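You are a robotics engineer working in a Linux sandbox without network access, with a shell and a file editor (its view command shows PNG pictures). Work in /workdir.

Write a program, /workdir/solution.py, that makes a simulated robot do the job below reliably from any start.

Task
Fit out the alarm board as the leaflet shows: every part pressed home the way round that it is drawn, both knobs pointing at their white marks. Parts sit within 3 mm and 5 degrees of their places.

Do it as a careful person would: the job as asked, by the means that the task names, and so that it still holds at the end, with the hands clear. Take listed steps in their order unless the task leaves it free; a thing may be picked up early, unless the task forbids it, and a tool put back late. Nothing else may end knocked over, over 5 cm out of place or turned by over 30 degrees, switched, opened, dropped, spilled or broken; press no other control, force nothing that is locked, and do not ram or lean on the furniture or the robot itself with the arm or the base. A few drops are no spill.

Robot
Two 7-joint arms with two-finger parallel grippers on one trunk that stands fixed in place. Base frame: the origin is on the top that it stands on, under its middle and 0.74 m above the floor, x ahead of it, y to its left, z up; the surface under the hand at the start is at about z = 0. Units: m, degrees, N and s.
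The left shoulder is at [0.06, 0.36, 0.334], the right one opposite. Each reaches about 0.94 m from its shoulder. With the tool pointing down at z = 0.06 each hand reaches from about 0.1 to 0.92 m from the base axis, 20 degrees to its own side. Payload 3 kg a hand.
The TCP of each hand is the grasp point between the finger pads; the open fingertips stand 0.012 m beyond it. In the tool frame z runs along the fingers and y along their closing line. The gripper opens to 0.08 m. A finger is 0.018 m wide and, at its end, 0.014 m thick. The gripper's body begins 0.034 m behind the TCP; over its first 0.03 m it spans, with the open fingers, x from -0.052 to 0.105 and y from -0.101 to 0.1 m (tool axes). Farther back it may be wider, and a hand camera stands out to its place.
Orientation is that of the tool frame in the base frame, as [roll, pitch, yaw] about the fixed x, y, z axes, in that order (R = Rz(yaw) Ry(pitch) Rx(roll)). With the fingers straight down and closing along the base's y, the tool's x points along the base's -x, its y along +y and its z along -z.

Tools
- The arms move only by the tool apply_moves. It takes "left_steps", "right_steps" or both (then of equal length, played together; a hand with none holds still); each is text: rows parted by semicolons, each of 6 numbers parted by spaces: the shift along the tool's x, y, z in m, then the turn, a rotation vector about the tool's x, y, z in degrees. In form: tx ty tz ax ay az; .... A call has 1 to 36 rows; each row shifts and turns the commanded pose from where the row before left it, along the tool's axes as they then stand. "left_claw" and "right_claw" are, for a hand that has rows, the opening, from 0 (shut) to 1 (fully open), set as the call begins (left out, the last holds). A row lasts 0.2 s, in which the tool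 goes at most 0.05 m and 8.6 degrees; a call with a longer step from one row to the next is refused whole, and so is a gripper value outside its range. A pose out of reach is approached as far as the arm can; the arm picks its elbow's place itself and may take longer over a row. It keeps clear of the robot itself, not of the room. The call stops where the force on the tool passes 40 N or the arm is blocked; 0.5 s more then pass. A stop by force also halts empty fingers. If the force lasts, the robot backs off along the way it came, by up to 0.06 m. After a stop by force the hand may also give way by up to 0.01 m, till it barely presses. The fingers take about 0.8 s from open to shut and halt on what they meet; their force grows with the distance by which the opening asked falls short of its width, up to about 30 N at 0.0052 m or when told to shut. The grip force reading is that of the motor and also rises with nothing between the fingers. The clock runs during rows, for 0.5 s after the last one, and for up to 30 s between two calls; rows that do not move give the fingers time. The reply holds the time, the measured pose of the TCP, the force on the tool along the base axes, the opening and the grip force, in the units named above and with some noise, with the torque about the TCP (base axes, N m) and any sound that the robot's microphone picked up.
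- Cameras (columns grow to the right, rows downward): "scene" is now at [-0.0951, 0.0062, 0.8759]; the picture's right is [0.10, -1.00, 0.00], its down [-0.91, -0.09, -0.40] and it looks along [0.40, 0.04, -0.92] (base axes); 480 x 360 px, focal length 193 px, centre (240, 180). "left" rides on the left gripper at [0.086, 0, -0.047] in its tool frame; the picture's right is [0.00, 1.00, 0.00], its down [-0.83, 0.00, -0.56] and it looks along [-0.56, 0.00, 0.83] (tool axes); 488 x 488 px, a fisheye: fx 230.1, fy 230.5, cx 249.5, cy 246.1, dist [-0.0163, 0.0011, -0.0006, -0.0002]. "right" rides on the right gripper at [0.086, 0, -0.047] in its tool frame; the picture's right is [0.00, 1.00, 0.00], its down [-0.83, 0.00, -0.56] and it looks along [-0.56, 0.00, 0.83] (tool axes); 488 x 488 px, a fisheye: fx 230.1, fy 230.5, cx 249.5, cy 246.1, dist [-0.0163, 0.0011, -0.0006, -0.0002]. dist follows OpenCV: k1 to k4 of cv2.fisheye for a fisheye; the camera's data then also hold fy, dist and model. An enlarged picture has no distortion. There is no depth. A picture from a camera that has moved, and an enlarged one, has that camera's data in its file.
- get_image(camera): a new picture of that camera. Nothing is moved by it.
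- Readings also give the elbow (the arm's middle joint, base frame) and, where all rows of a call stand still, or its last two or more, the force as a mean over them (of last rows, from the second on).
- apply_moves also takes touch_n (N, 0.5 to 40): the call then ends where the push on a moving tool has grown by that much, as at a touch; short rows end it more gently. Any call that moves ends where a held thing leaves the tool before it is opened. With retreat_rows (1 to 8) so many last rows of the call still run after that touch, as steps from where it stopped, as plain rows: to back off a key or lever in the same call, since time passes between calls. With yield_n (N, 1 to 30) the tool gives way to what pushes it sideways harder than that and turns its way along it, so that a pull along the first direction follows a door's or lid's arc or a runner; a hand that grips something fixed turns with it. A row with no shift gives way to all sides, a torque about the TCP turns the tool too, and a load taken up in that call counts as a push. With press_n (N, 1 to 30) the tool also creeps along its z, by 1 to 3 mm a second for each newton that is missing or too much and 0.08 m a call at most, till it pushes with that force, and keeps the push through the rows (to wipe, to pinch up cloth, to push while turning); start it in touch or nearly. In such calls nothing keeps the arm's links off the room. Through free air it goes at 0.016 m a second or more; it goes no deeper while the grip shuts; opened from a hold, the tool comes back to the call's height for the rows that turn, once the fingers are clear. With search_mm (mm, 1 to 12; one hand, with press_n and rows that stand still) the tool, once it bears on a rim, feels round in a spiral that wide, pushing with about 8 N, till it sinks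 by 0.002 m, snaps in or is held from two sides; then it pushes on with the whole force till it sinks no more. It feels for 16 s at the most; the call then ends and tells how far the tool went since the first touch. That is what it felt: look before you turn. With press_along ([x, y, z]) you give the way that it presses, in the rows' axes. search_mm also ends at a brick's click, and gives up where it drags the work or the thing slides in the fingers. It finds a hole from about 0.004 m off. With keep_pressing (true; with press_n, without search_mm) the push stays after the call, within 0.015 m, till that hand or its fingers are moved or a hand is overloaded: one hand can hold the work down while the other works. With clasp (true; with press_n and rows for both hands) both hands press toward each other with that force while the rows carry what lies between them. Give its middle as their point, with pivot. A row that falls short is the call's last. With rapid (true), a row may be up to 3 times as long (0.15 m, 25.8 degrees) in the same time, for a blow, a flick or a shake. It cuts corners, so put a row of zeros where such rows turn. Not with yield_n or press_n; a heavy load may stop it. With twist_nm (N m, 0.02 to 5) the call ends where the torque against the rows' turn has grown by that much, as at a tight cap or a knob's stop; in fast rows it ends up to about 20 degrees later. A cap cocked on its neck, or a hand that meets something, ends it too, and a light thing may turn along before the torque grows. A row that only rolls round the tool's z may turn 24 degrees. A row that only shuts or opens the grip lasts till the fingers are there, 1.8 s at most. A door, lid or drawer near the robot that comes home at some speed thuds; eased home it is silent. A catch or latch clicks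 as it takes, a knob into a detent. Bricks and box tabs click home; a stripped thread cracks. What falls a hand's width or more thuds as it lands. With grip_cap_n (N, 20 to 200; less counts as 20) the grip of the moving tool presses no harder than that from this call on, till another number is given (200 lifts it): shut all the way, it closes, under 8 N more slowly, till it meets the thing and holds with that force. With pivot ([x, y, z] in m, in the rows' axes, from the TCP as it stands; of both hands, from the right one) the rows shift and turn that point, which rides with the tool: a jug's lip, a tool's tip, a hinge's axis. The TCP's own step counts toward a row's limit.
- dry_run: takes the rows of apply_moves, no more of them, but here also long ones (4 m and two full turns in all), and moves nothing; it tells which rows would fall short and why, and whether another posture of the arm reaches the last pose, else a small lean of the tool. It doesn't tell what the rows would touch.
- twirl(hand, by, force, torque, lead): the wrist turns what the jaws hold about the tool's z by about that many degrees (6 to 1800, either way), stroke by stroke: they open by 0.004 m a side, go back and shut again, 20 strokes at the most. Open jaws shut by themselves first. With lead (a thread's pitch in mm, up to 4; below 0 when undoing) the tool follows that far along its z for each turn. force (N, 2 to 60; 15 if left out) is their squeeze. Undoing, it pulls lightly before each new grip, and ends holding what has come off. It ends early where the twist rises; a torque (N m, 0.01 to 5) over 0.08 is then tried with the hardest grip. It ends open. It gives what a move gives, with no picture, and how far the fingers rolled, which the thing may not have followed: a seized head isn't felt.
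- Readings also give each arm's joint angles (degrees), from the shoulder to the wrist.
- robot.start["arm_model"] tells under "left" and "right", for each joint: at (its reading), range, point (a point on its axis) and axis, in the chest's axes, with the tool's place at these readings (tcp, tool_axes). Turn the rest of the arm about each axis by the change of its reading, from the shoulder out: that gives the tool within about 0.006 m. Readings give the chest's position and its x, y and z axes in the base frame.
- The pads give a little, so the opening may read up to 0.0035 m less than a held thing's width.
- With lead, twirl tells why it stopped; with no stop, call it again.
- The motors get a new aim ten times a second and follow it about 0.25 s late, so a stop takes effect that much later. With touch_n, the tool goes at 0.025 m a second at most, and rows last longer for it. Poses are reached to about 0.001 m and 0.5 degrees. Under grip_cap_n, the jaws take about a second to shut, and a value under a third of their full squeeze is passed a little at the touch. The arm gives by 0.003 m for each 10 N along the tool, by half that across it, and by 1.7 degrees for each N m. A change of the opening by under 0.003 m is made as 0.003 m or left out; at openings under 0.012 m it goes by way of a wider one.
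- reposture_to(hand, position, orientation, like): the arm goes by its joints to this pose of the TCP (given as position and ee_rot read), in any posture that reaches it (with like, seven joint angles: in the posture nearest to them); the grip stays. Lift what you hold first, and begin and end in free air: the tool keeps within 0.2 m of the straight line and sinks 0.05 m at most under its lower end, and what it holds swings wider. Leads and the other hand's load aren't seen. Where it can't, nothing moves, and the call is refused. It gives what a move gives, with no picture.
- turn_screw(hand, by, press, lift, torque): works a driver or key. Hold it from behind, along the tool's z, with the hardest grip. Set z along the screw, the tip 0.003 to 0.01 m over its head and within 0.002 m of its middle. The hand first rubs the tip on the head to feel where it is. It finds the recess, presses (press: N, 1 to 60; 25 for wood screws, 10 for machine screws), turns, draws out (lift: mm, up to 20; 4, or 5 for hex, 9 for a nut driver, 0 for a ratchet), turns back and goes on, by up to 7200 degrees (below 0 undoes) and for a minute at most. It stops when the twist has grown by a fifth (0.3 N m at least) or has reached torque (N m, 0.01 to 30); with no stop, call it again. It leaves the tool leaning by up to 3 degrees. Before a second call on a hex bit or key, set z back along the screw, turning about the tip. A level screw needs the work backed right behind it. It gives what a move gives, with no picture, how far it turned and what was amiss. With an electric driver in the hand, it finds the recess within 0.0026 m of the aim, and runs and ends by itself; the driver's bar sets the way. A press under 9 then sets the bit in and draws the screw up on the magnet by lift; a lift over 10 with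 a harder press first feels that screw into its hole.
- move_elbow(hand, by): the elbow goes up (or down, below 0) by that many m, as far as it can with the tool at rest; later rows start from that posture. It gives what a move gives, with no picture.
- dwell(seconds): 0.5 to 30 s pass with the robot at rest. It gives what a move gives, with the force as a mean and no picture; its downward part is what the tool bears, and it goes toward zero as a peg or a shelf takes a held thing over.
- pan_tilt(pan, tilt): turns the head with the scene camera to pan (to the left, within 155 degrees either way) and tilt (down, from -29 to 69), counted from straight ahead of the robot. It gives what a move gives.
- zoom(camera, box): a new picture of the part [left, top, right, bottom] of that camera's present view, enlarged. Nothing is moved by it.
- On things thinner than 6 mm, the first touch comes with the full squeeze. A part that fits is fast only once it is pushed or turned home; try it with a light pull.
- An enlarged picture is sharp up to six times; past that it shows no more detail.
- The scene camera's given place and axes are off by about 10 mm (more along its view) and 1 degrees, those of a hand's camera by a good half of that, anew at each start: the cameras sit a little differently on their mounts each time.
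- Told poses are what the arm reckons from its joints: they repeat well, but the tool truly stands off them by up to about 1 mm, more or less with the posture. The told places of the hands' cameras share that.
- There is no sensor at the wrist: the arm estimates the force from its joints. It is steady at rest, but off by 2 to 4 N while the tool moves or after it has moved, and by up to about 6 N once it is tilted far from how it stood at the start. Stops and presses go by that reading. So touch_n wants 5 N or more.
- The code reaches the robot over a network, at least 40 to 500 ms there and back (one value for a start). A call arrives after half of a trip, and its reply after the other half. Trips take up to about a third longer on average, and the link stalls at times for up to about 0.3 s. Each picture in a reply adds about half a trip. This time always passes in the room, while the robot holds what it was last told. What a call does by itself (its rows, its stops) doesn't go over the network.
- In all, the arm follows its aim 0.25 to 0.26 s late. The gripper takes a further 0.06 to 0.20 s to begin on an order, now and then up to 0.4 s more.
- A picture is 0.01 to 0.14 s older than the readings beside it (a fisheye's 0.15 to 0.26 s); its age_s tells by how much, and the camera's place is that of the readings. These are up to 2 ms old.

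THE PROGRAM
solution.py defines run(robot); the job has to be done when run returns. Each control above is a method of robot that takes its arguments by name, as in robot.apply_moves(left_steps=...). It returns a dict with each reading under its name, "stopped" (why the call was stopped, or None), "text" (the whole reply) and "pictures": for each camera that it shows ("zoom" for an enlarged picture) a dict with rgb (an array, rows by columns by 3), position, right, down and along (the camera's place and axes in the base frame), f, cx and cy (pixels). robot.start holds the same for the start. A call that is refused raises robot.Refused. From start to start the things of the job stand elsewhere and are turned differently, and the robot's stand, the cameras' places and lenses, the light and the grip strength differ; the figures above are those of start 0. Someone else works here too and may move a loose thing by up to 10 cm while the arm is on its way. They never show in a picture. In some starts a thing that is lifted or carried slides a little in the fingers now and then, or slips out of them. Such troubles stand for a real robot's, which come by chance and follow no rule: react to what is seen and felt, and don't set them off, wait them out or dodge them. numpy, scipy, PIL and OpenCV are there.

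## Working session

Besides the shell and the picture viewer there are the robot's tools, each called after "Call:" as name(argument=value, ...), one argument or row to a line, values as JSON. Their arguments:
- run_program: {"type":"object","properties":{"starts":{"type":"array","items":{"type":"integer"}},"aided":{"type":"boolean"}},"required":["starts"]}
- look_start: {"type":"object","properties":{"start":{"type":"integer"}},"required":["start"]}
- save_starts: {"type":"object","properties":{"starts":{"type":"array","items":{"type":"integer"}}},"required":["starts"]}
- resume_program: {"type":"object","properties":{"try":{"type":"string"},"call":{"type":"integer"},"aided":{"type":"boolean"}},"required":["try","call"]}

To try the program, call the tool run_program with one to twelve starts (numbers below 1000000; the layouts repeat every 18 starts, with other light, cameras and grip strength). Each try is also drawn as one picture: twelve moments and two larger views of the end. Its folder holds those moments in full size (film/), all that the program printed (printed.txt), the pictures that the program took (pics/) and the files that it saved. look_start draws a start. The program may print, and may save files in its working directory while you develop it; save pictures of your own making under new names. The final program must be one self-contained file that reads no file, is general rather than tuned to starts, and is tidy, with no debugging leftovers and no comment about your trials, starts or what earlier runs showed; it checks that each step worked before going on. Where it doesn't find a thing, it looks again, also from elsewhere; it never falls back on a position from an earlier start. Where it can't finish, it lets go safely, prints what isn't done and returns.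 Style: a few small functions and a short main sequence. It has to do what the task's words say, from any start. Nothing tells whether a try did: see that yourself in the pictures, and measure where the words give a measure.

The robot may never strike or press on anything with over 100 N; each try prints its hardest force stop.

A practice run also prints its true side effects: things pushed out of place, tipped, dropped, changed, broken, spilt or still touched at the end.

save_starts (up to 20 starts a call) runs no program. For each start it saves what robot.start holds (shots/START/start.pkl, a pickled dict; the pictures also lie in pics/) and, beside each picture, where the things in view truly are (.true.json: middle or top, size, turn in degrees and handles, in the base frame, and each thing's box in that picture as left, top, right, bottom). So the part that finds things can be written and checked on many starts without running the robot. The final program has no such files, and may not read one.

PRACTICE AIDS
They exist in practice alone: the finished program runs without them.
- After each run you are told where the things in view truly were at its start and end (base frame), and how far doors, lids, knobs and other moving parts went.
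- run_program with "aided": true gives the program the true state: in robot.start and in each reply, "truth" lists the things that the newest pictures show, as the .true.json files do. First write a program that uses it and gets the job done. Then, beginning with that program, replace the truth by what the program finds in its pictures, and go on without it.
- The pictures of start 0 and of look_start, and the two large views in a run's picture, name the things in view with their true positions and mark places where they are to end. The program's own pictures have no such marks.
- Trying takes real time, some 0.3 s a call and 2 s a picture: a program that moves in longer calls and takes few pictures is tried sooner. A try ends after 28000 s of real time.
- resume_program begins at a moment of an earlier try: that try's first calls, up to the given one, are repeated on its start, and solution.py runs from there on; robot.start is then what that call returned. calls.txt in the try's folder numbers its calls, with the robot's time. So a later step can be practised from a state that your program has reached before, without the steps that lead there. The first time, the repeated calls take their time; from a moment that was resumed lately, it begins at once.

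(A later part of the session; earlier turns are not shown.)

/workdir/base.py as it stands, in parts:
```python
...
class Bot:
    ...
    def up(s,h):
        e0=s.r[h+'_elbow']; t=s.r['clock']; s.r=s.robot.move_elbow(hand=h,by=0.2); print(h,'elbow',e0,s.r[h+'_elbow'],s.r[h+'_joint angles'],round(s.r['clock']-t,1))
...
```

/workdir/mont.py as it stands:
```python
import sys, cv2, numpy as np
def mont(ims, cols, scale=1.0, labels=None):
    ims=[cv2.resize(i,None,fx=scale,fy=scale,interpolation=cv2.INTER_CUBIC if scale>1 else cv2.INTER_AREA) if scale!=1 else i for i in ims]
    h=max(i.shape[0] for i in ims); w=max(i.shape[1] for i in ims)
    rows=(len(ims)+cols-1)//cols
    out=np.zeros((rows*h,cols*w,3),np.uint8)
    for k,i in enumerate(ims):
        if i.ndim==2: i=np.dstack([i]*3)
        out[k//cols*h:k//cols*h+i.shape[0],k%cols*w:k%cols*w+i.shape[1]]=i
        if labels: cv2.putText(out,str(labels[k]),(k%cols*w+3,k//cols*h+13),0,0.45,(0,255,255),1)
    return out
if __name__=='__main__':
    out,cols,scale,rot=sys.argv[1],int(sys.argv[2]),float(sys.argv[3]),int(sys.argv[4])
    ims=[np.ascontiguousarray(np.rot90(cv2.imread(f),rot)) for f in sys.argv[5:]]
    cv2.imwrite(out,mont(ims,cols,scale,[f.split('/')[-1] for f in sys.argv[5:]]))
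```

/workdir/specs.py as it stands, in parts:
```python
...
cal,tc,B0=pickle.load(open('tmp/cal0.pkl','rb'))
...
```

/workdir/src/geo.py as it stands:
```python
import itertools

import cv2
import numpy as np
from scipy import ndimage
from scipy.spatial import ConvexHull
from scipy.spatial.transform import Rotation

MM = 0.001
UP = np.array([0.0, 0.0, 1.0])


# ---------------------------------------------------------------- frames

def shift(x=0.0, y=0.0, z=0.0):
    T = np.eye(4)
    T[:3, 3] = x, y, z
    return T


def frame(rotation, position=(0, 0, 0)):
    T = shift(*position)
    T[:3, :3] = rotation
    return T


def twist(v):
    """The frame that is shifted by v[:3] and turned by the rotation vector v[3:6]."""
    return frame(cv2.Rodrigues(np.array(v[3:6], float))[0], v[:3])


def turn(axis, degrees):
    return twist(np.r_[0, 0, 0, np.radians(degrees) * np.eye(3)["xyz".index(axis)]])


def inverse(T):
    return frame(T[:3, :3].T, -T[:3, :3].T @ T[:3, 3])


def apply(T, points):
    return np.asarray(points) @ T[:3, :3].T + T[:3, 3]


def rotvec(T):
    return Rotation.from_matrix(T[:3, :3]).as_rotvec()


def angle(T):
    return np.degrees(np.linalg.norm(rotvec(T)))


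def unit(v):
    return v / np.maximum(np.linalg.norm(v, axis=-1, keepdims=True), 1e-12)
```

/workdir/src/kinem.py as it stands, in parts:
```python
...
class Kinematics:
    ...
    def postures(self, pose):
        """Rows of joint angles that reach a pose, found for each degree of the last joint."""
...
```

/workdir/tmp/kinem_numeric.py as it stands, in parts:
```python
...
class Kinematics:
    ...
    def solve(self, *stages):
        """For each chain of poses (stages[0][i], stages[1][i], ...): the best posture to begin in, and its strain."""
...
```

View /workdir/runs/012_start0/film.png

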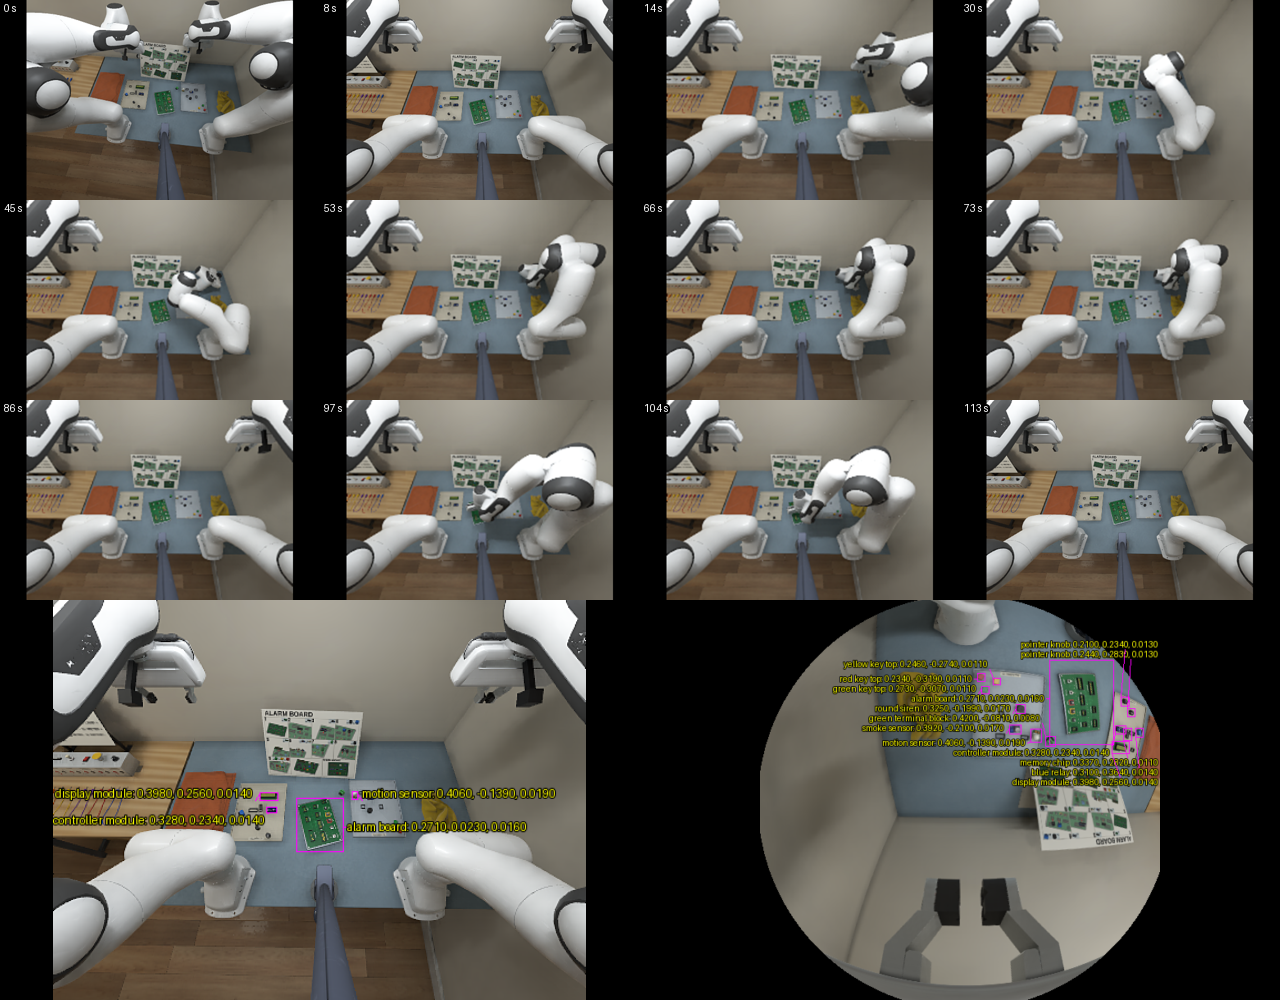

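```bash
cd /workdir
mkdir -p old && cp -r src old/src1 && cp tools.py specs.py old/
cat > src/shape.py <<'E'
from geo import *
# ---------------------------------------------------------------- shapes

# The hue of each vivid colour and its spread, in degrees, and the span of warmth of each pale tint.
HUES = {"red": (-28, 14), "rust": (-17, 14), "orange": (0, 12), "yellow": (16, 11), "lime": (40, 14),
        "green": (92, 18), "board": (108, 18), "blue": (190, 22)}
TINTS = {"table": (-0.07, 0.06), "grey": (0.06, 0.18), "beige": (0.18, 0.45)}
COLOURS = ["black", "pale", *TINTS, *HUES]


def box(colour, length, width, low, high, x=0.0, y=0.0, bevel=0.0):
    """A box with bevelled edges, in mm."""
    half = np.array([length, width, high - low]) / 2
    corners = [np.array(signs) * (half - bevel * (1 - np.eye(3)[k]))
               for signs in itertools.product((-1, 1), repeat=3) for k in range(3 if bevel else 1)]
    return colour, (np.array(corners) + [x, y, (low + high) / 2]) * MM


def hull(*solids):
    return solids[0][0], np.concatenate([points for _, points in solids])


def lathe(colour, profile, x=0.0, y=0.0, sides=24):
    """A round body from (radius, height) pairs, in mm."""
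    around = np.arange(sides) * 2 * np.pi / sides
    return colour, np.array([[x + r * np.cos(a), y + r * np.sin(a), z] for r, z in profile for a in around]) * MM


def walls(colour, length, width, low, high, x=0.0, y=0.0, thick=2.5, chamfer=0.7):
    """Four walls around an opening that is chamfered at the top, in mm."""
    section = [(0, low), (thick, low), (thick, high - chamfer), (thick - chamfer, high), (0, high)]
    corners = [(1, 1), (-1, 1), (-1, -1), (1, -1)]
    return [(colour, np.array([[x + a * (length / 2 - inset), y + b * (width / 2 - inset), z]
                               for a, b in (corners[k], corners[k - 1]) for inset, z in section]) * MM) for k in range(4)]


class Shape:
    """A rigid thing made of coloured convex solids."""

    def __init__(self, solids, step=0.8 * MM):
        self.solids, self.patterns = solids, {}
        self.colours = np.array([COLOURS.index(colour) for colour, _ in solids])
        self.corners = np.concatenate([points for _, points in solids])
        self.centre = (self.corners.min(0) + self.corners.max(0)) / 2
        self.radius = np.linalg.norm(self.corners - self.centre, axis=1).max()
        self.planes, self.bounds, edges = [], [], []
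        for _, points in solids:
            faces = ConvexHull(points)
            self.planes.append(np.unique(faces.equations.round(7), axis=0))
            self.bounds.append((points.mean(0), np.linalg.norm(points - points.mean(0), axis=1).max()))
            for i, k in itertools.product(range(faces.nsimplex), range(3)):
                normals = faces.equations[[i, faces.neighbors[i, k]], :3]
                if i < faces.neighbors[i, k] and normals[0] @ normals[1] < 0.9999:
                    a, b = points[np.delete(faces.simplices[i], k)]
                    count = max(1, int(np.linalg.norm(b - a) / step))
                    edges += [[a + (b - a) * (j + 0.5) / count, (b - a) / count, *normals] for j in range(count)]
        self.edges = np.array(edges)

    def cast(self, origin, rays):
        """How far along each ray the shape is met, and the colour there (-1 for a miss)."""
        depth, colour = np.full(len(rays), np.inf), np.full(len(rays), -1)
        directions = unit(rays)
        for planes, (middle, radius), own in zip(self.planes, self.bounds, self.colours):
            offset = middle - origin
            near = np.flatnonzero(offset @ offset - (directions @ offset) ** 2 < radius ** 2)
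            if len(near):
                slope = planes[:, :3] @ rays[near].T + 1e-12
                reach = -(planes[:, :3] @ origin + planes[:, 3])[:, None] / slope
                enter = np.where(slope < 0, reach, 0).max(0)
                hit = (enter < np.where(slope > 0, reach, np.inf).min(0)) & (enter < depth[near])
                depth[near[hit]], colour[near[hit]] = enter[hit], own
        return depth, colour

    def pattern(self, direction):
        """Points, colours and weights that tell the shape from a direction: for each colour, in it and around it."""
        if direction not in self.patterns:
            toward, step = unit(np.array(direction, float)), max(0.6 * MM, self.radius / 60)
            span = np.arange(-self.radius - 6 * step, self.radius + 6 * step, step)
            sideways = unit(np.cross(toward, [0.37, 0.84, 0.4]))
            rays = (span[:, None, None] * sideways + span[:, None] * np.cross(toward, sideways) - toward).reshape(-1, 3)
            depth, seen = self.cast(self.centre + toward, rays)
            points = self.centre + toward + rays * np.where(seen < 0, 1, depth)[:, None]
            chosen, total = [], 0
            for colour in np.unique(seen[seen >= 0]):
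                inside = seen == colour
                around = ndimage.distance_transform_edt(~inside.reshape(len(span), -1)).ravel() < 5.5
                around &= ~inside & ((seen >= 0) | (COLOURS[colour] != "pale"))
                if min(inside.sum(), around.sum()) > 5:
                    weight = inside.sum() ** 0.6
                    total += weight
                    for sign, index in ((1, np.flatnonzero(inside)), (-1, np.flatnonzero(around))):
                        index = index[(np.arange(60) * 0.618034 % 1 * len(index)).astype(int)]
                        chosen.append((points[index], np.full(60, colour), np.full(60, sign * weight / 60)))
            points, colours, weights = map(np.concatenate, zip(*chosen))
            self.patterns[direction] = points.astype(np.float32), colours, weights / total
        return self.patterns[direction]
E
cat > src/view.py <<'E'
from shape import *
# ---------------------------------------------------------------- pictures

TABLE_TINT = np.array([0.86, 0.98, 1.04])


def soft(x):
    return 0.5 + 0.5 * np.tanh(x)


class View:
    """A picture without distortion, with the place of its camera and how much each pixel resembles each colour."""

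    def __init__(self, picture, distance, tool=np.eye(4), fingers=()):
        axes = Rotation.from_matrix(np.array([picture[name] for name in ("right", "down", "along")]).T)
        self.told = self.pose = frame(axes.as_matrix(), picture["position"])
        self.f, self.middle = picture["f"], np.array([picture["cx"], picture["cy"]]) - 0.5
        self.raw = cv2.GaussianBlur(picture["rgb"].astype(np.float32), (0, 0), 0.8)
        self.size = np.array(self.raw.shape[1::-1])
        self.scale, self.tool, self.fingers = self.f / distance, tool, list(fingers)

    def balance(self, table_colour):
        """Takes out the colour cast, given how the table looks to this camera, and rates the colours."""
        self.image = self.raw * (TABLE_TINT * table_colour.mean() / table_colour).astype(np.float32)
        light = self.image.max(2)
        red, green, blue = np.moveaxis(self.image, 2, 0) / (light + 10)
        warm, lush = red - blue, 1.155 * (green - (red + blue) / 2)
        vivid, hue = soft((np.hypot(warm / 0.33, lush / 0.2) - 1) / 0.25), np.degrees(np.arctan2(lush, warm))
        window = np.ones((int(0.045 * self.scale) | 1,) * 2, np.uint8)
        around = cv2.morphologyEx(cv2.GaussianBlur(light, (0, 0), 1.5 * MM * self.scale), cv2.MORPH_CLOSE, window)
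        dark = soft((0.58 - light / (around + 1)) / 0.12)
        warmth = np.log((red / TABLE_TINT[0] + 0.02) / (blue / TABLE_TINT[2] + 0.02))
        pale = (1 - vivid) * (1 - dark)
        self.maps = np.array([(1 - vivid) * dark, pale]
                             + [pale * soft((warmth - low) / 0.02) * soft((high - warmth) / 0.02) for low, high in TINTS.values()]
                             + [vivid * np.exp(-0.5 * (((hue - mean + 180) % 360 - 180) / spread) ** 2)
                                for mean, spread in HUES.values()], np.float32)
        return self

    def discount(self, shape, pose, left=0.0, wholly=True):
        """Fades the colours that a known thing accounts for: all that lie on it, or just those of its solids."""
        for (_, points), colour in zip(shape.solids, shape.colours):
            seen = apply(inverse(self.pose) @ pose, points)
            if seen[:, 2].min() > 5 * MM:
                corners = cv2.convexHull(self.project(seen).clip(-1e4, 1e4).round().astype(np.int32))
                mask = cv2.fillConvexPoly(np.zeros(self.size[::-1], np.uint8), corners, 1)
                where = np.nonzero(cv2.polylines(mask, [corners], True, 1, 3))
                rows = (slice(None) if wholly else colour, *where)
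                self.maps[rows] = np.minimum(self.maps[rows], left)

    def project(self, points):
        return points[..., :2] / np.maximum(points[..., 2:], MM) * self.f + self.middle

    def pixels(self, points):
        return self.project(apply(inverse(self.pose), points))

    def rays(self, pixels):
        return np.c_[(pixels - self.middle) / self.f, np.ones(len(pixels))]

    def shows(self, pixels, margin=0):
        return ((pixels > margin) & (pixels < self.size - 1 - margin)).all(-1)

    def sample(self, pixels, image):
        return cv2.remap(image, pixels.astype(np.float32), None, cv2.INTER_LINEAR, borderMode=cv2.BORDER_REPLICATE)

    def resembles(self, pixels, colours):
        column, row = np.moveaxis(np.clip(pixels + 0.5, 0, self.size - 1).astype(int), -1, 0)
        return self.maps[colours, row, column]
E
cat > src/fit.py <<'E'
from shape import *
# ---------------------------------------------------------------- fitting shapes to the edges in pictures

def cast(things, view, pixels):
    """Depth and colour at pixels, for (shape, pose) pairs."""
    rays = view.rays(pixels)
    cameras = [inverse(pose) @ view.pose for _, pose in things]
    hits = np.array([shape.cast(T[:3, 3], rays @ T[:3, :3].T) for (shape, _), T in zip(things, cameras)])
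    depth, colour = hits[hits[:, 0].argmin(0), :, np.arange(len(rays))].T
    return depth, colour.astype(int)


def outline(shape, pose, view, others):
    """The edge points of a shape that show, with their pixels, normals, colours on each side and weights."""
    T = inverse(view.pose) @ pose
    points, normals = apply(T, shape.edges[:, 0]), shape.edges[:, 2:] @ T[:3, :3].T
    facing = (np.einsum("nkj,nj->nk", normals, points) < 0).sum(1)
    sharp = (normals[:, 0] * normals[:, 1]).sum(1)
    keep = np.flatnonzero(((facing == 1) | ((facing == 2) & (sharp < 0.8))) & view.shows(view.project(points), 6))
    pixels = view.project(points[keep])
    along = view.project(points[keep] + shape.edges[keep, 1] @ T[:3, :3].T) - pixels
    across = unit(along)[:, ::-1] * [1, -1]
    depth, colour = cast([(shape, pose), *others, *view.fingers], view, np.r_[pixels - 1.5 * across, pixels + 1.5 * across, pixels])
    colour = colour.reshape(3, -1)[:2].T
    crease = colour[:, 0] == colour[:, 1]
    seen = (depth.reshape(3, -1)[2] > points[keep, 2] - 0.25 * MM) & ~(crease & (sharp[keep] > 0.3))
    weight = np.minimum(np.linalg.norm(along, axis=1) / 5, 1) * np.where(crease, 0.4, 1)
    return keep[seen], pixels[seen], across[seen], colour[seen], weight[seen]


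def find_edges(view, pixels, across, colours, reach):
    """Along each normal, the offsets of the likeliest edges in the picture and how good they are."""
    steps = np.arange(-reach - 3, reach + 4)
    spots = pixels[:, None] + steps[None, :, None] * across[:, None]
    profile = sum(view.sample(spots + k * across[:, None, ::-1] * [1, -1], view.image) for k in (-2, 0, 2)) / 3
    slope = np.linalg.norm(profile[:, 4:-2] - profile[:, 2:-4], axis=2)
    contrast = np.linalg.norm(profile[:, 5:-1] - profile[:, 1:-5], axis=2) / (profile[:, 3:-3].max(2) + 25)
    quality = contrast ** 2 / (contrast ** 2 + 0.2 ** 2)
    for side, beside in zip(colours.T[..., None], (spots[:, :-6], spots[:, 6:])):
        quality *= np.where(side < 0, 1, 0.1 + 0.9 * np.maximum(view.resembles(beside, side), 0.3 * view.resembles(beside, 0)))
    before, here, after = slope[:, :-2], slope[:, 1:-1], slope[:, 2:]
    quality = quality[:, 1:-1] * ((here > before) & (here >= after))
    offset = steps[4:-4] + 0.5 * (after - before) / np.maximum(2 * here - before - after, 1e-6)
    best = np.argsort(-quality, axis=1)[:, :4]
    return np.take_along_axis(offset, best, 1).clip(-reach, reach), np.take_along_axis(quality, best, 1)


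def nudge(shape, pose, steps):
    """The pose shifted and turned about the shape's middle, in its own axes, by each row of steps."""
    moves = np.tile(np.eye(4), (len(steps), 1, 1))
    moves[:, :3, :3] = Rotation.from_rotvec(steps[:, 3:]).as_matrix()
    moves[:, :3, 3] = shape.centre + steps[:, :3] - moves[:, :3, :3] @ shape.centre
    return pose @ moves


def fit(shape, pose, views, spread, others=(), blurs=(1.5, 0.8, 0.4, 0.25)):
    """The pose nearby at which a shape lies on the edges in the pictures, and the share of its outline that is found.

    spread is how far the pose may be off, in mm and degrees along its own axes; blurs are the mm that each round forgives.
    """
    prior, moved = np.diag((np.array(spread) * np.repeat([MM, np.pi / 180], 3)) ** -2.0), np.zeros(6)
    for blur in blurs:
        rows = []
        for view in views:
            index, pixels, across, colours, weight = outline(shape, pose, view, others)
            if len(index):
                T, points, width = inverse(view.pose) @ pose, shape.edges[index, 0], max(blur * MM * view.scale, 1.0)
                slope = np.c_[across * view.f, (across * (view.middle - pixels)).sum(1)] / apply(T, points)[:, 2:] @ T[:3, :3]
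                offsets, quality = find_edges(view, pixels, across, colours, int(2.5 * width) + 3)
                rows.append((np.c_[slope, np.cross(points - shape.centre, slope)] / width, offsets / width, quality, weight,
                             colours[:, 0] != colours[:, 1]))
        if not rows:
            return pose, 0.0
        (slopes, offsets, quality, weight, border), step = map(np.concatenate, zip(*rows)), np.zeros(6)
        for width in np.geomspace(1, 0.65, 8):
            miss = offsets - (slopes @ step)[:, None]
            match = quality * np.exp(-0.5 * (miss / width) ** 2)
            share = match / (match.sum(1, keepdims=True) + 0.08) * weight[:, None] / (3 * width) ** 2
            step = step + np.linalg.solve((slopes.T * share.sum(1)) @ slopes + prior,
                                          slopes.T @ (share * miss).sum(1) - prior @ (moved + step))
        pose, moved = nudge(shape, pose, step[None])[0], moved + step
    near = (quality * np.exp(-0.5 * miss ** 2)).max(1)
    return pose, float(np.average(1.1 * near / (near + 0.1), weights=weight * border + 1e-9))
E
cat > src/search.py <<'E'
from fit import *
# ---------------------------------------------------------------- searching pictures for shapes by their colours

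def match(shape, poses, views, sparse=1):
    """How well the colours in the pictures agree with the shape at each pose, from 0 to 1."""
    total, trust = np.zeros(len(poses)), np.full(len(poses), 1e-3)
    for view in views:
        T = (inverse(view.pose) @ poses).astype(np.float32)
        middles = T[:, :3, :3] @ shape.centre + T[:, :3, 3]
        inside = np.flatnonzero(view.shows(view.project(middles)))
        toward = np.rint(-3 * np.einsum("nij,ni->nj", T[inside, :3, :3], unit(middles[inside]))).astype(int)
        _, first, group = np.unique(toward @ [100, 10, 1], return_index=True, return_inverse=True)
        for k, direction in enumerate(toward[first]):
            points, colours, weights = (row[::sparse] for row in shape.pattern(tuple(direction)))
            rows = inside[group == k]
            pixels = view.project(points @ T[rows, :3, :3].transpose(0, 2, 1) + T[rows, None, :3, 3])
            visible = view.shows(pixels)
            agreement = np.where(visible, view.resembles(pixels, colours), 0.25) @ weights * sparse
            total[rows] += visible.mean(1) ** 6 * agreement
            trust[rows] += visible.mean(1) ** 6
    return total / trust


def polish(shape, pose, views, spread):
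    """The pose nearby, within a spread in mm and degrees, at which the colours agree best, and its score."""
    random, spread = np.random.default_rng(0), np.array(spread) * np.repeat([MM, np.pi / 180], 3)
    mean, width = np.zeros(6), spread
    for _ in range(7):
        steps = mean + width * random.normal(size=(120, 6))
        scores = match(shape, nudge(shape, pose, steps), views) - 0.005 * ((steps / spread) ** 2).sum(1)
        best = steps[np.argsort(-scores)[:12]]
        mean, width = best.mean(0), 0.7 * best.std(0) + 0.25 * width
    poses = nudge(shape, pose, mean[None])
    return poses[0], match(shape, poses, views)[0]


def likely_spots(shape, spots, views, most):
    """Those spots at which the colours of the shape stand out most from their surroundings."""
    _, colours, weights = shape.pattern((0, 0, 3))
    mix = np.bincount(colours, np.abs(weights), len(COLOURS)) * (np.array(COLOURS) != "pale")
    response = np.zeros(len(spots))
    for view in views:
        share = np.tensordot(mix, view.maps, 1).astype(np.float32)
        near, far = (cv2.blur(share, (int(k * shape.radius * view.scale),) * 2) for k in (1.1, 3))
        pixels = view.pixels(spots + shape.centre[2] * UP)
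        inside = view.shows(pixels)
        column, row = pixels[inside].astype(int).T
        response[inside] = np.maximum(response[inside], (near - far)[row, column])
    best = np.argsort(-response)[:most]
    return spots[best[response[best] > 0.2 * response.max(initial=0.01)]]


def upended(up):
    """The turn that brings a side of a thing to the top."""
    axis = np.cross(up, UP)
    return twist(np.r_[0, 0, 0, np.arccos(np.clip(up[2], -1, 1)) * (unit(axis) if axis.any() else np.eye(3)[0])])


def resting(shape, attitude):
    """The shape in that attitude, standing on the origin with its middle above it."""
    return shift(*-apply(attitude, shape.centre)[:2], -apply(attitude, shape.corners)[:, 2].min()) @ attitude


def search(shape, views, spots, spread, ups=(UP,), most=400, keep=4):
    """The best (pose, score) pairs for a shape that rests over one of the spots with one of the given sides up."""
    spots = likely_spots(shape, spots, views, most)
    yaws = np.linspace(0, 360, 36 if shape.radius > 0.03 else 18, endpoint=False)
    turns = [resting(shape, turn("z", yaw) @ upended(up)) for up in ups for yaw in yaws]
    poses = np.tile(turns, (len(spots), 1, 1))
    poses[:, :3, 3] += np.repeat(spots, len(turns), 0)
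    scores, found = match(shape, poses, views, sparse=4) + 0.04 * poses[:, 2, 2], []
    middles = poses[:, :3, :3] @ shape.centre + poses[:, :3, 3]
    while len(found) < keep and scores.max(initial=0) > 0.15:
        best = scores.argmax()
        found.append(polish(shape, poses[best], views, spread))
        near = np.linalg.norm(middles - middles[best], axis=1) < shape.radius
        alike = (poses[:, :3, :3] * poses[best, :3, :3]).sum((1, 2)) > 2.2
        scores = np.where(near & alike, 0, scores - 0.06 * near)
    return sorted(found, key=lambda pair: -pair[1])


def grid(middle, reach, step, z=0.0):
    """Spots on a level grid."""
    x, y = (m + np.arange(-r, r + step / 2, step) for m, r in zip(middle, np.broadcast_to(reach, 2)))
    return np.stack(np.meshgrid(x, y, [z], indexing="ij"), -1).reshape(-1, 3)
E
cat > src/models.py <<'E'
from shape import *
# ---------------------------------------------------------------- the things of the job, in mm

def plug(length, width):
    return hull(box("black", length - 1.6, width - 1.6, 0, 0), box("black", length, width, 0.8, 7))


def plate(colour, length, width, low=7.0, high=8.6):
    return hull(box(colour, length - 1.6, width, low, high), box(colour, length, width - 1.6, low, high))


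def key_top(colour):
    return [hull(box(colour, 16, 16, 0, 11), box(colour, 14, 14, 12, 12))]


PLUGS = {"memory chip": (33, 11), "controller": (38, 13), "relay": (16, 11), "siren": (12, 12), "display": (44, 14),
         "smoke sensor": (24, 12), "motion sensor": (20, 9), "terminal block": (9, 16)}
BODIES = {
    "memory chip": [box("black", 37, 14, 7, 12, bevel=0.3), lathe("pale", [(2.7, 12), (2.7, 12.05)], -14, sides=12)],
    "controller": [plate("blue", 44.8, 18.8), *(box("black", 38, 2, 8.6, 16.2, 2, y) for y in (-8.3, 8.3)),
                   box("pale", 9.2, 9, 8.6, 13.15, -17.8, bevel=0.5), box("pale", 3.4, 5.9, 8.6, 10.7, 11, bevel=0.3),
                   lathe("black", [(5.35, 8.6), (5.35, 9.3)], sides=4)],
    "relay": [box("blue", 22, 17, 7, 24, bevel=0.4)],
    "siren": [lathe("black", [(11.5, 7), (11.5, 22), (10.5, 23)])],
    "display": [plate("board", 80, 36), box("black", 70.8, 24.9, 8.6, 16.6, bevel=0.3), box("lime", 64, 15.1, 16.6, 16.7),
                box("pale", 40, 2.5, 8.6, 9.4, -18, 15.55)],
    "smoke sensor": [plate("blue", 33, 22), lathe("rust", [(10, 8.6), (10, 13.6)], -5),
                     lathe("pale", [(9.45, 13.6), (9.45, 17.5), (7.4, 23.6)], -5), box("blue", 7, 7, 8.6, 13.6, 11.4, 3, 0.3)],
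    "motion sensor": [plate("board", 33, 25), box("pale", 23, 23, 8.6, 13.6, -4, bevel=0.3),
                      lathe("pale", [(10.5, 13.6), (10.5, 18.6), (9.7, 22), (7.4, 25), (4, 27), (0.2, 27.7)], -4, sides=20),
                      *(box("orange", 6, 6, 8.6, 13.6, 12, y, 0.3) for y in (-5, 5))],
    "terminal block": [box("green", 16, 22, 7, 24, bevel=0.5), *(box("black", 0.1, 4.4, 12.1, 17.6, 8, y) for y in (-7, 0, 7)),
                       *(lathe("pale", [(2.5, 24), (2.5, 24.1)], 0, y, 10) for y in (-7, 0, 7))],
    "knob": [lathe("black", [(10, 0), (10, 14.8), (9.1, 16)]), box("pale", 2.1, 8.6, 16, 16.1, 0, 4.6),
             box("pale", 2, 0.4, 3, 14, 0, 10)],
    "red key": key_top("red"), "yellow key": key_top("yellow"), "green key": key_top("green")}
SHAPES = {name: Shape(solids + ([plug(*PLUGS[name])] if name in PLUGS else [])) for name, solids in BODIES.items()}

# The places on the board in the leaflet's order: the part, and x, y, z of its foot. All parts face as the board does.
PLACES = [("memory chip", -12, -2, 15), ("controller", -68, -2, 15), ("relay", 33, -2, 15), ("siren", 74, -2, 15),
          ("display", -52, 44, 15), ("smoke sensor", 74, 46, 15), ("motion sensor", 24, 46, 15),
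          ("terminal block", 86, -46, 15), ("knob", -78, -46, 21.5), ("knob", -40, -46, 21.5),
          ("red key", -6, -46, 19.5), ("yellow key", 24, -46, 19.5), ("green key", 54, -46, 19.5)]


def mount(name, x, y, low):
    """What a board or tray has for taking a part."""
    if name in PLUGS:
        return walls("black", PLUGS[name][0] + 5.4, PLUGS[name][1] + 5.4, low, low + 8, x, y)
    if name == "knob":
        return [box("pale", 12.4, 12.4, low, 21.5, x, y, 0.3), lathe("pale", [(3, 21.5), (3, 30.3)], x, y, 12),
                box("pale", 2, 6, low, low + 0.1, x, y + 14.5)]
    return [box(name.split()[0], 20.3, 20.3, low, low + 0.1, x, y), box("black", 13.1, 13.1, low, 19, x, y, 0.3),
            box("pale", 5.8, 5.8, 19, 24.3, x, y, 0.2)]


def tray(colour, holders):
    return Shape([box(colour, 220, 280, 0, 5), *walls(colour, 220, 280, 5, 13, thick=3, chamfer=0),
                  *(solid for name, x, y in holders for solid in mount(name, x, y, 5))], 2 * MM)


BOARD = Shape([box("pale", 212, 152, 0, 6), box("board", 202, 142, 12.4, 14), lathe("pale", [(2.5, 14), (2.5, 14.1)], -35, -2, 12),
               *(solid for name, x, y, _ in PLACES for solid in mount(name, x, y, 14))], 2 * MM)
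FINGER = Shape([box("black", 18, 10.5, -5.5, 12, 0, 5.25),
                hull(box("pale", 18, 4.5, 12, 12, 0, 12.75), box("pale", 21, 10.5, -8, -8, 0, 15.75)),
                hull(box("pale", 21, 10.5, -8, -8, 0, 15.75), box("pale", 22, 19, -34, -20, 0, 17.5))])
E
cat > tools.py <<'E'
import sys,os; os.environ['OMP_NUM_THREADS']='1'; os.environ['OPENBLAS_NUM_THREADS']='1'; sys.path.insert(0,'src')
import pickle,glob,json,time
from view import *
from fit import *
from search import *
from models import *
from mont import mont
np.set_printoptions(precision=2,suppress=True,linewidth=200)
PAL=np.array([(0,0,0),(200,200,200),(200,150,120),(160,160,160),(170,220,240),(0,0,255),(0,60,170),(0,140,255),(0,230,255),(90,230,170),(90,255,90),(0,110,0),(255,140,40)],np.float32)
def load(run,name='log.pkl'):
    return pickle.load(open(glob.glob(f'runs/{run}*/{name}')[0],'rb'))
def ray0(p):
    h,w=p['rgb'].shape[:2]; return np.array(p['along'])+np.array(p['right'])*(w/2-p['cx'])/p['f']+np.array(p['down'])*(h/2-p['cy'])/p['f']
def dist0(p): return min(1.2,(p['position'][2]-0.012)/max(0.2,-ray0(p)[2]))
def aim(p): return p['position']+ray0(p)*dist0(p)
def fingers(tool,w): return [(FINGER,tool@turn('z',a)@shift(0,w/2,0)) for a in(0,180)]
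def mk(p,dist=None):
    tool=frame(p['tool'][1],p['tool'][0]) if 'tool' in p else np.eye(4)
    v=View(p,dist or dist0(p),tool,fingers(tool,p['width']) if 'tool' in p else []); v.p=p; v.cam=p.get('cam'); return v
def table_colour(views,B):
    a=np.arange(200)*2*np.pi/200; c=np.c_[np.cos(a),np.sin(a)]; c/=np.abs(c).max(1,keepdims=True)
    P=apply(B,np.c_[c*[0.125,0.095],0*a]); out=[]
    for v in views:
        u=v.pixels(P); out.append(v.sample(u[None],v.raw)[0][v.shows(u)])
    out=np.concatenate(out); return np.median(out/out.mean(1,keepdims=True),0)
def classes(v):
    m=v.maps**2; m[1]*=0.1; return (np.einsum('khw,kc->hwc',m,PAL)/(m.sum(0)[...,None]+1e-3)+(1e-3/(m.sum(0)[...,None]+1e-3))*np.array([255,0,255])).astype(np.uint8)
def tpose(t): return shift(*t['centre'][:2],t['foot_top_z'][0])@turn('z',t['yaw'])
def overlay(view,fitted,hiding=[],scale=1,rot=2,rgb=None):
    im=cv2.resize(np.ascontiguousarray((view.raw if rgb is None else rgb)[...,::-1]),None,fx=scale,fy=scale,interpolation=cv2.INTER_CUBIC)
    im=(255*(im.clip(0,255)/255.)**0.7).astype(np.uint8)
    for k,(sh,T) in enumerate(fitted):
        _,px,_,c,_=outline(sh,T,view,fitted[:k]+fitted[k+1:]+hiding)
        for u,cc in zip(px,c): cv2.circle(im,tuple((((u+0.5)*scale-0.5)*16).round().astype(int)),13,(255,0,255) if cc[0]!=cc[1] else (255,255,0),-1,cv2.LINE_AA,4)
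    return np.ascontiguousarray(np.rot90(im,rot))
def show(T): return (T[:3,3]*1e3).round(1),Rotation.from_matrix(T[:3,:3]).as_euler('xyz',degrees=True).round(1)
RUNS=['008']+[f'009_start{s}' for s in (2,3,6,8,9,11,12,15,16,17)]
E
cat > t9.py <<'E'
from tools import *
from scipy.optimize import least_squares
def hand_eye(views,poses,B):
    P=BOARD.corners[:8]
    def res(x): 
        out=[(v.project(apply(inverse(v.tool@twist(x[:6])@inverse(v.tool)@v.told)@B@twist([x[6],x[7],0,0,0,x[8]]),P))-v.pixels(apply(T,P))).ravel()/v.scale/MM for v,T in zip(views,poses)]
        return np.r_[np.concatenate(out),x[:6]/0.03]
    r=least_squares(res,np.zeros(9),loss='soft_l1',f_scale=0.5); x=r.x
    return twist(x[:6]),B@twist([x[6],x[7],0,0,0,x[8]]),np.sqrt((r.fun**2).mean())
out={};ims=[]
for run in RUNS:
    L=load(run); T=load(run,'truth.pkl'); t0=time.time()
    v=mk(L[0]); u=v.pixels(grid((0.14,0),(0.05,0.2),0.01)); tc={'scene':np.median(v.sample(u[None],v.raw)[0],0)}; v.balance(tc['scene'])
    F=search(BOARD,[v],grid((0.35,0),(0.25,0.45),0.01),[6,6,6,1,1,5],most=150); B=F[0][0]
    print(run,'scene',np.array([f[1] for f in F]),show(B),T['alarm board']['centre'],T['alarm board']['yaw'],round(time.time()-t0,1))
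    cal={};Bs={}
    for h in('left','right'):
        V=[mk(p) for p in L if p['tag']=='board' and p['cam']==h]; tc[h]=table_colour(V,B); poses=[];sc=[]
        for v in V:
            v.balance(tc[h]); F=search(BOARD,[v],grid(B[:2,3],0.05,0.008),[5,5,8,1,1,4],keep=2)
            P,s=fit(BOARD,F[0][0],[v],[5,5,8,2,2,3],blurs=(3,2,1,0.5,0.3)); poses.append(P); sc+=[F[0][1],s]
        B1=shift(*poses[0][:2,3])@turn('z',np.degrees(np.arctan2(poses[0][1,0],poses[0][0,0])))
        cal[h],Bs[h],rms=hand_eye(V,poses,B1)
        v=mk([p for p in L if p['tag']=='fingers' and p['cam']==h][0],0.1).balance(tc[h]); v.pose=v.tool@cal[h]@inverse(v.tool)@v.told
        fs=v.fingers; v.fingers=[]; 
        pads=Shape([box('black',18,10.5,-5.5,12,0,g*(5.25+v.p['width']*500)) for g in(-1,1)])
        P,s=fit(pads,v.tool,[v],[2,2,2,.1,.1,.1],blurs=(2,1.5,1,.5,.3))
        print('  ',h,np.array(sc),'rms %.2f'%rms,show(Bs[h])[0][:2],show(Bs[h])[1][2],'pads',show(inverse(v.tool)@P)[0],round(s,2),round(time.time()-t0,1))
        if len(ims)<4: ims.append(overlay(v,fs))
    out[run]=(cal,tc,Bs)
pickle.dump(out,open('tmp/cals.pkl','wb')); cv2.imwrite('tmp/a.png',mont(ims,4,1))
E
python3 t9.py
```

```text
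008 scene [0.57 0.27 0.25 0.21] (array([309.6, 114.6,   6.1]), array([-0.7, -0.4, 96.8])) [0.312, 0.139, 0.016] 96.0 0.3
   left [0.45 0.3  0.32 0.12 0.22 0.11] rms 89.06 [253.6 125.6] -122.4 pads [-0.  -0.1 -0. ] 0.04 1.3
   right [0.43 0.31 0.29 0.29 0.33 0.1  0.3  0.1 ] rms 85.61 [416.3 252.6] 96.9 pads [-0. -0.  0.] 0.0 2.4
009_start2 scene [0.42 0.27 0.24 0.22] (array([353. , -89.5,   2.1]), array([ -0.5,   1. , -81.9])) [0.335, -0.08, 0.016] -88.0 0.2
   left [0.65 0.76 0.55 0.82 0.52 0.75 0.65 0.79] rms 0.07 [334.1 -79.9] -88.0 pads [-2.  -0.4  1.2] 0.49 1.2
   right [0.61 0.76 0.3  0.16 0.61 0.74 0.63 0.79] rms 54.74 [333.7 -79.7] -87.1 pads [-1.1  0.4  0.6] 0.53 2.2
009_start3 scene [0.37 0.26 0.25 0.21] (array([321.6,  29.7,   0.1]), array([-0.2,  0.3, 98.6])) [0.334, 0.016, 0.016] -81.0 0.2
   left [0.68 0.78 0.36 0.38 0.55 0.79 0.63 0.84] rms 82.86 [334.7  16.9] -80.4 pads [-1.6  1.   0.9] 0.48 1.2
   right [0.62 0.78 0.58 0.81 0.34 0.15 0.62 0.8 ] rms 15.59 [335.2  17.2] -80.9 pads [-3.2  2.6  0.8] 0.53 2.1
009_start6 scene [0.55 0.28 0.26 0.24] (array([389.4,  85.9,   2.1]), array([-0.6, -0.4, 95.4])) [0.383, 0.089, 0.016] 94.0 0.2
   left [0.42 0.31 0.29 0.26 0.21 0.15 0.3  0.11] rms 56.41 [386.1  76.3] 124.1 pads [ 0.  -0.1 -0.3] 0.03 1.3
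   right [0.68 0.7  0.28 0.16 0.39 0.34 0.33 0.28] rms 83.74 [383.1 151.3] 62.7 pads [ 0.6 -1.  -0.3] 0.21 2.6
009_start8 scene [0.39 0.31 0.24 0.24] (array([ 346.9, -162.6,    3.3]), array([-0.4, -0.1, 80.8])) [0.357, -0.155, 0.016] -100.0 0.2
   left [0.65 0.76 0.57 0.78 0.28 0.14 0.65 0.78] rms 10.08 [ 357.4 -154.7] -99.9 pads [-1.9 -1.6  1. ] 0.46 1.2
   right [0.65 0.77 0.57 0.82 0.28 0.13 0.62 0.81] rms 33.76 [ 357.8 -154.9] -99.6 pads [-3.1  2.3  0.3] 0.49 2.2
009_start9 scene [0.51 0.45 0.28 0.23] (array([257.5,  37.6,   3. ]), array([ -0.3,  -0.2, -30.7])) [0.265, 0.034, 0.016] -32.0 0.2
   left [0.68 0.79 0.6  0.79 0.64 0.79 0.64 0.79] rms 0.15 [264.5  34.2] -31.9 pads [-2.  -0.4  1.1] 0.54 1.2
   right [0.68 0.77 0.59 0.79 0.59 0.79 0.57 0.82] rms 0.13 [265.5  34.6] -31.9 pads [-2.2  0.1  1. ] 0.46 2.2
009_start11 scene [0.42 0.25 0.23 0.2 ] (array([309.4, -61.8,   2.2]), array([ 0.3, -0.2, 90.7])) [0.315, -0.07, 0.016] -90.0 0.2
   left [0.41 0.36 0.3  0.15 0.34 0.12 0.64 0.8 ] rms 87.36 [326.6 -85.2] -144.0 pads [-0.   0.1 -0.2] 0.05 1.4
   right [0.61 0.72 0.58 0.79 0.59 0.69 0.64 0.71] rms 0.17 [315.5 -70.1] -89.3 pads [-3.3  0.3  1.2] 0.47 2.4
009_start12 scene [0.54 0.41 0.21 0.17] (array([269.8,  29.6,   5.5]), array([  0.1,  -0.4, -10.6])) [0.26, 0.02, 0.016] -10.0 0.2
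   left [0.67 0.79 0.59 0.8  0.64 0.77 0.29 0.12] rms 33.90 [260.  20.] -10.2 pads [-2.3 -0.6  1. ] 0.53 1.2
   right [0.41 0.31 0.34 0.31 0.35 0.32 0.57 0.72] rms 97.91 [1134.8  164.2] -18.4 pads [-0. -0.  0.] 0.01 2.4
009_start15 scene [0.56 0.44 0.27 0.23] (array([263.6, -11.8,  -0.9]), array([ -0.1,   0.4, -12.2])) [0.252, -0.004, 0.016] -12.0 0.2
   left [0.63 0.75 0.28 0.11 0.26 0.12 0.29 0.12] rms 41.50 [232.1  -9.1] -25.1 pads [-0.2 -0.1  0.2] 0.05 1.4
   right [0.67 0.78 0.59 0.79 0.31 0.3  0.31 0.12] rms 80.98 [217.2  30.9] -19.2 pads [-0. -0.  0.] 0.0 2.6
009_start16 scene [0.35 0.29 0.28 0.24] (array([380.5, 158.6,   1.4]), array([  -0.3,   -0.5, -179.9])) [0.352, 0.152, 0.016] -180.0 0.2
   left [0.66 0.76 0.28 0.12 0.57 0.81 0.23 0.12] rms 70.66 [312.7 164.9] -160.3 pads [ 0.2 -0.1  0.2] 0.03 1.7
   right [0.66 0.76 0.59 0.71 0.64 0.75 0.61 0.76] rms 0.14 [352.8 151.2] -179.9 pads [-2.3 -1.5  1.1] 0.49 2.8
009_start17 scene [0.5  0.43 0.26 0.24] (array([ 341. , -183.7,    7.7]), array([  0.3,  -0.3, -81.5])) [0.329, -0.171, 0.016] -81.0 0.2
   left [0.66 0.77 0.56 0.78 0.58 0.75 0.64 0.8 ] rms 0.20 [ 328.3 -170.8] -80.6 pads [-1.8 -0.   0.8] 0.49 1.4
   right [0.63 0.76 0.66 0.77] rms 0.07 [ 328.2 -171. ] -80.9 pads [-0.7  0.6  1.6] 0.49 2.0
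```

```bash
cd /workdir && python3 - <<'E'
from tools import *
cal,tc,B0=pickle.load(open('tmp/cal0.pkl','rb'))
def mk0(p,**k):
    v=mk(p,**k).balance(tc[p['cam']]); v.pose=v.tool@cal[v.cam]@inverse(v.tool)@v.told; return v
ims=[]
for run in ('010','011'):
    L=load(run); print([(i,p['tag'],p['cam'],p.get('width')) for i,p in enumerate(L) if 'own' in p['tag']])
for run,i in (('010',1),('011',6),('010',9)):
    v=mk0(load(run)[i],dist=0.1); fs=v.fingers; v.fingers=[]; ims.append(overlay(v,fs,scale=1.3))
cv2.imwrite('tmp/b.png',mont(ims,3,1))
a=cv2.imread('tmp/a.png'); b=cv2.imread('tmp/b.png'); cv2.imwrite('tmp/a.png',mont([a,b],1,1))
E
```

```text
[(1, 'own memory chip', 'left', 0.0), (5, 'own controller module', 'left', 0.0181), (9, 'own round siren', 'right', 0.0221), (13, 'own display module', 'left', 0.0349), (17, 'own smoke sensor', 'right', 0.0209), (21, 'own motion sensor', 'right', 0.0238), (25, 'own pointer knob', 'left', 0.0), (29, 'own red key top', 'right', 0.0)]
[(6, 'own pointer knob', 'right', 0.0196), (10, 'own pointer knob2', 'right', 0.0196)]
```

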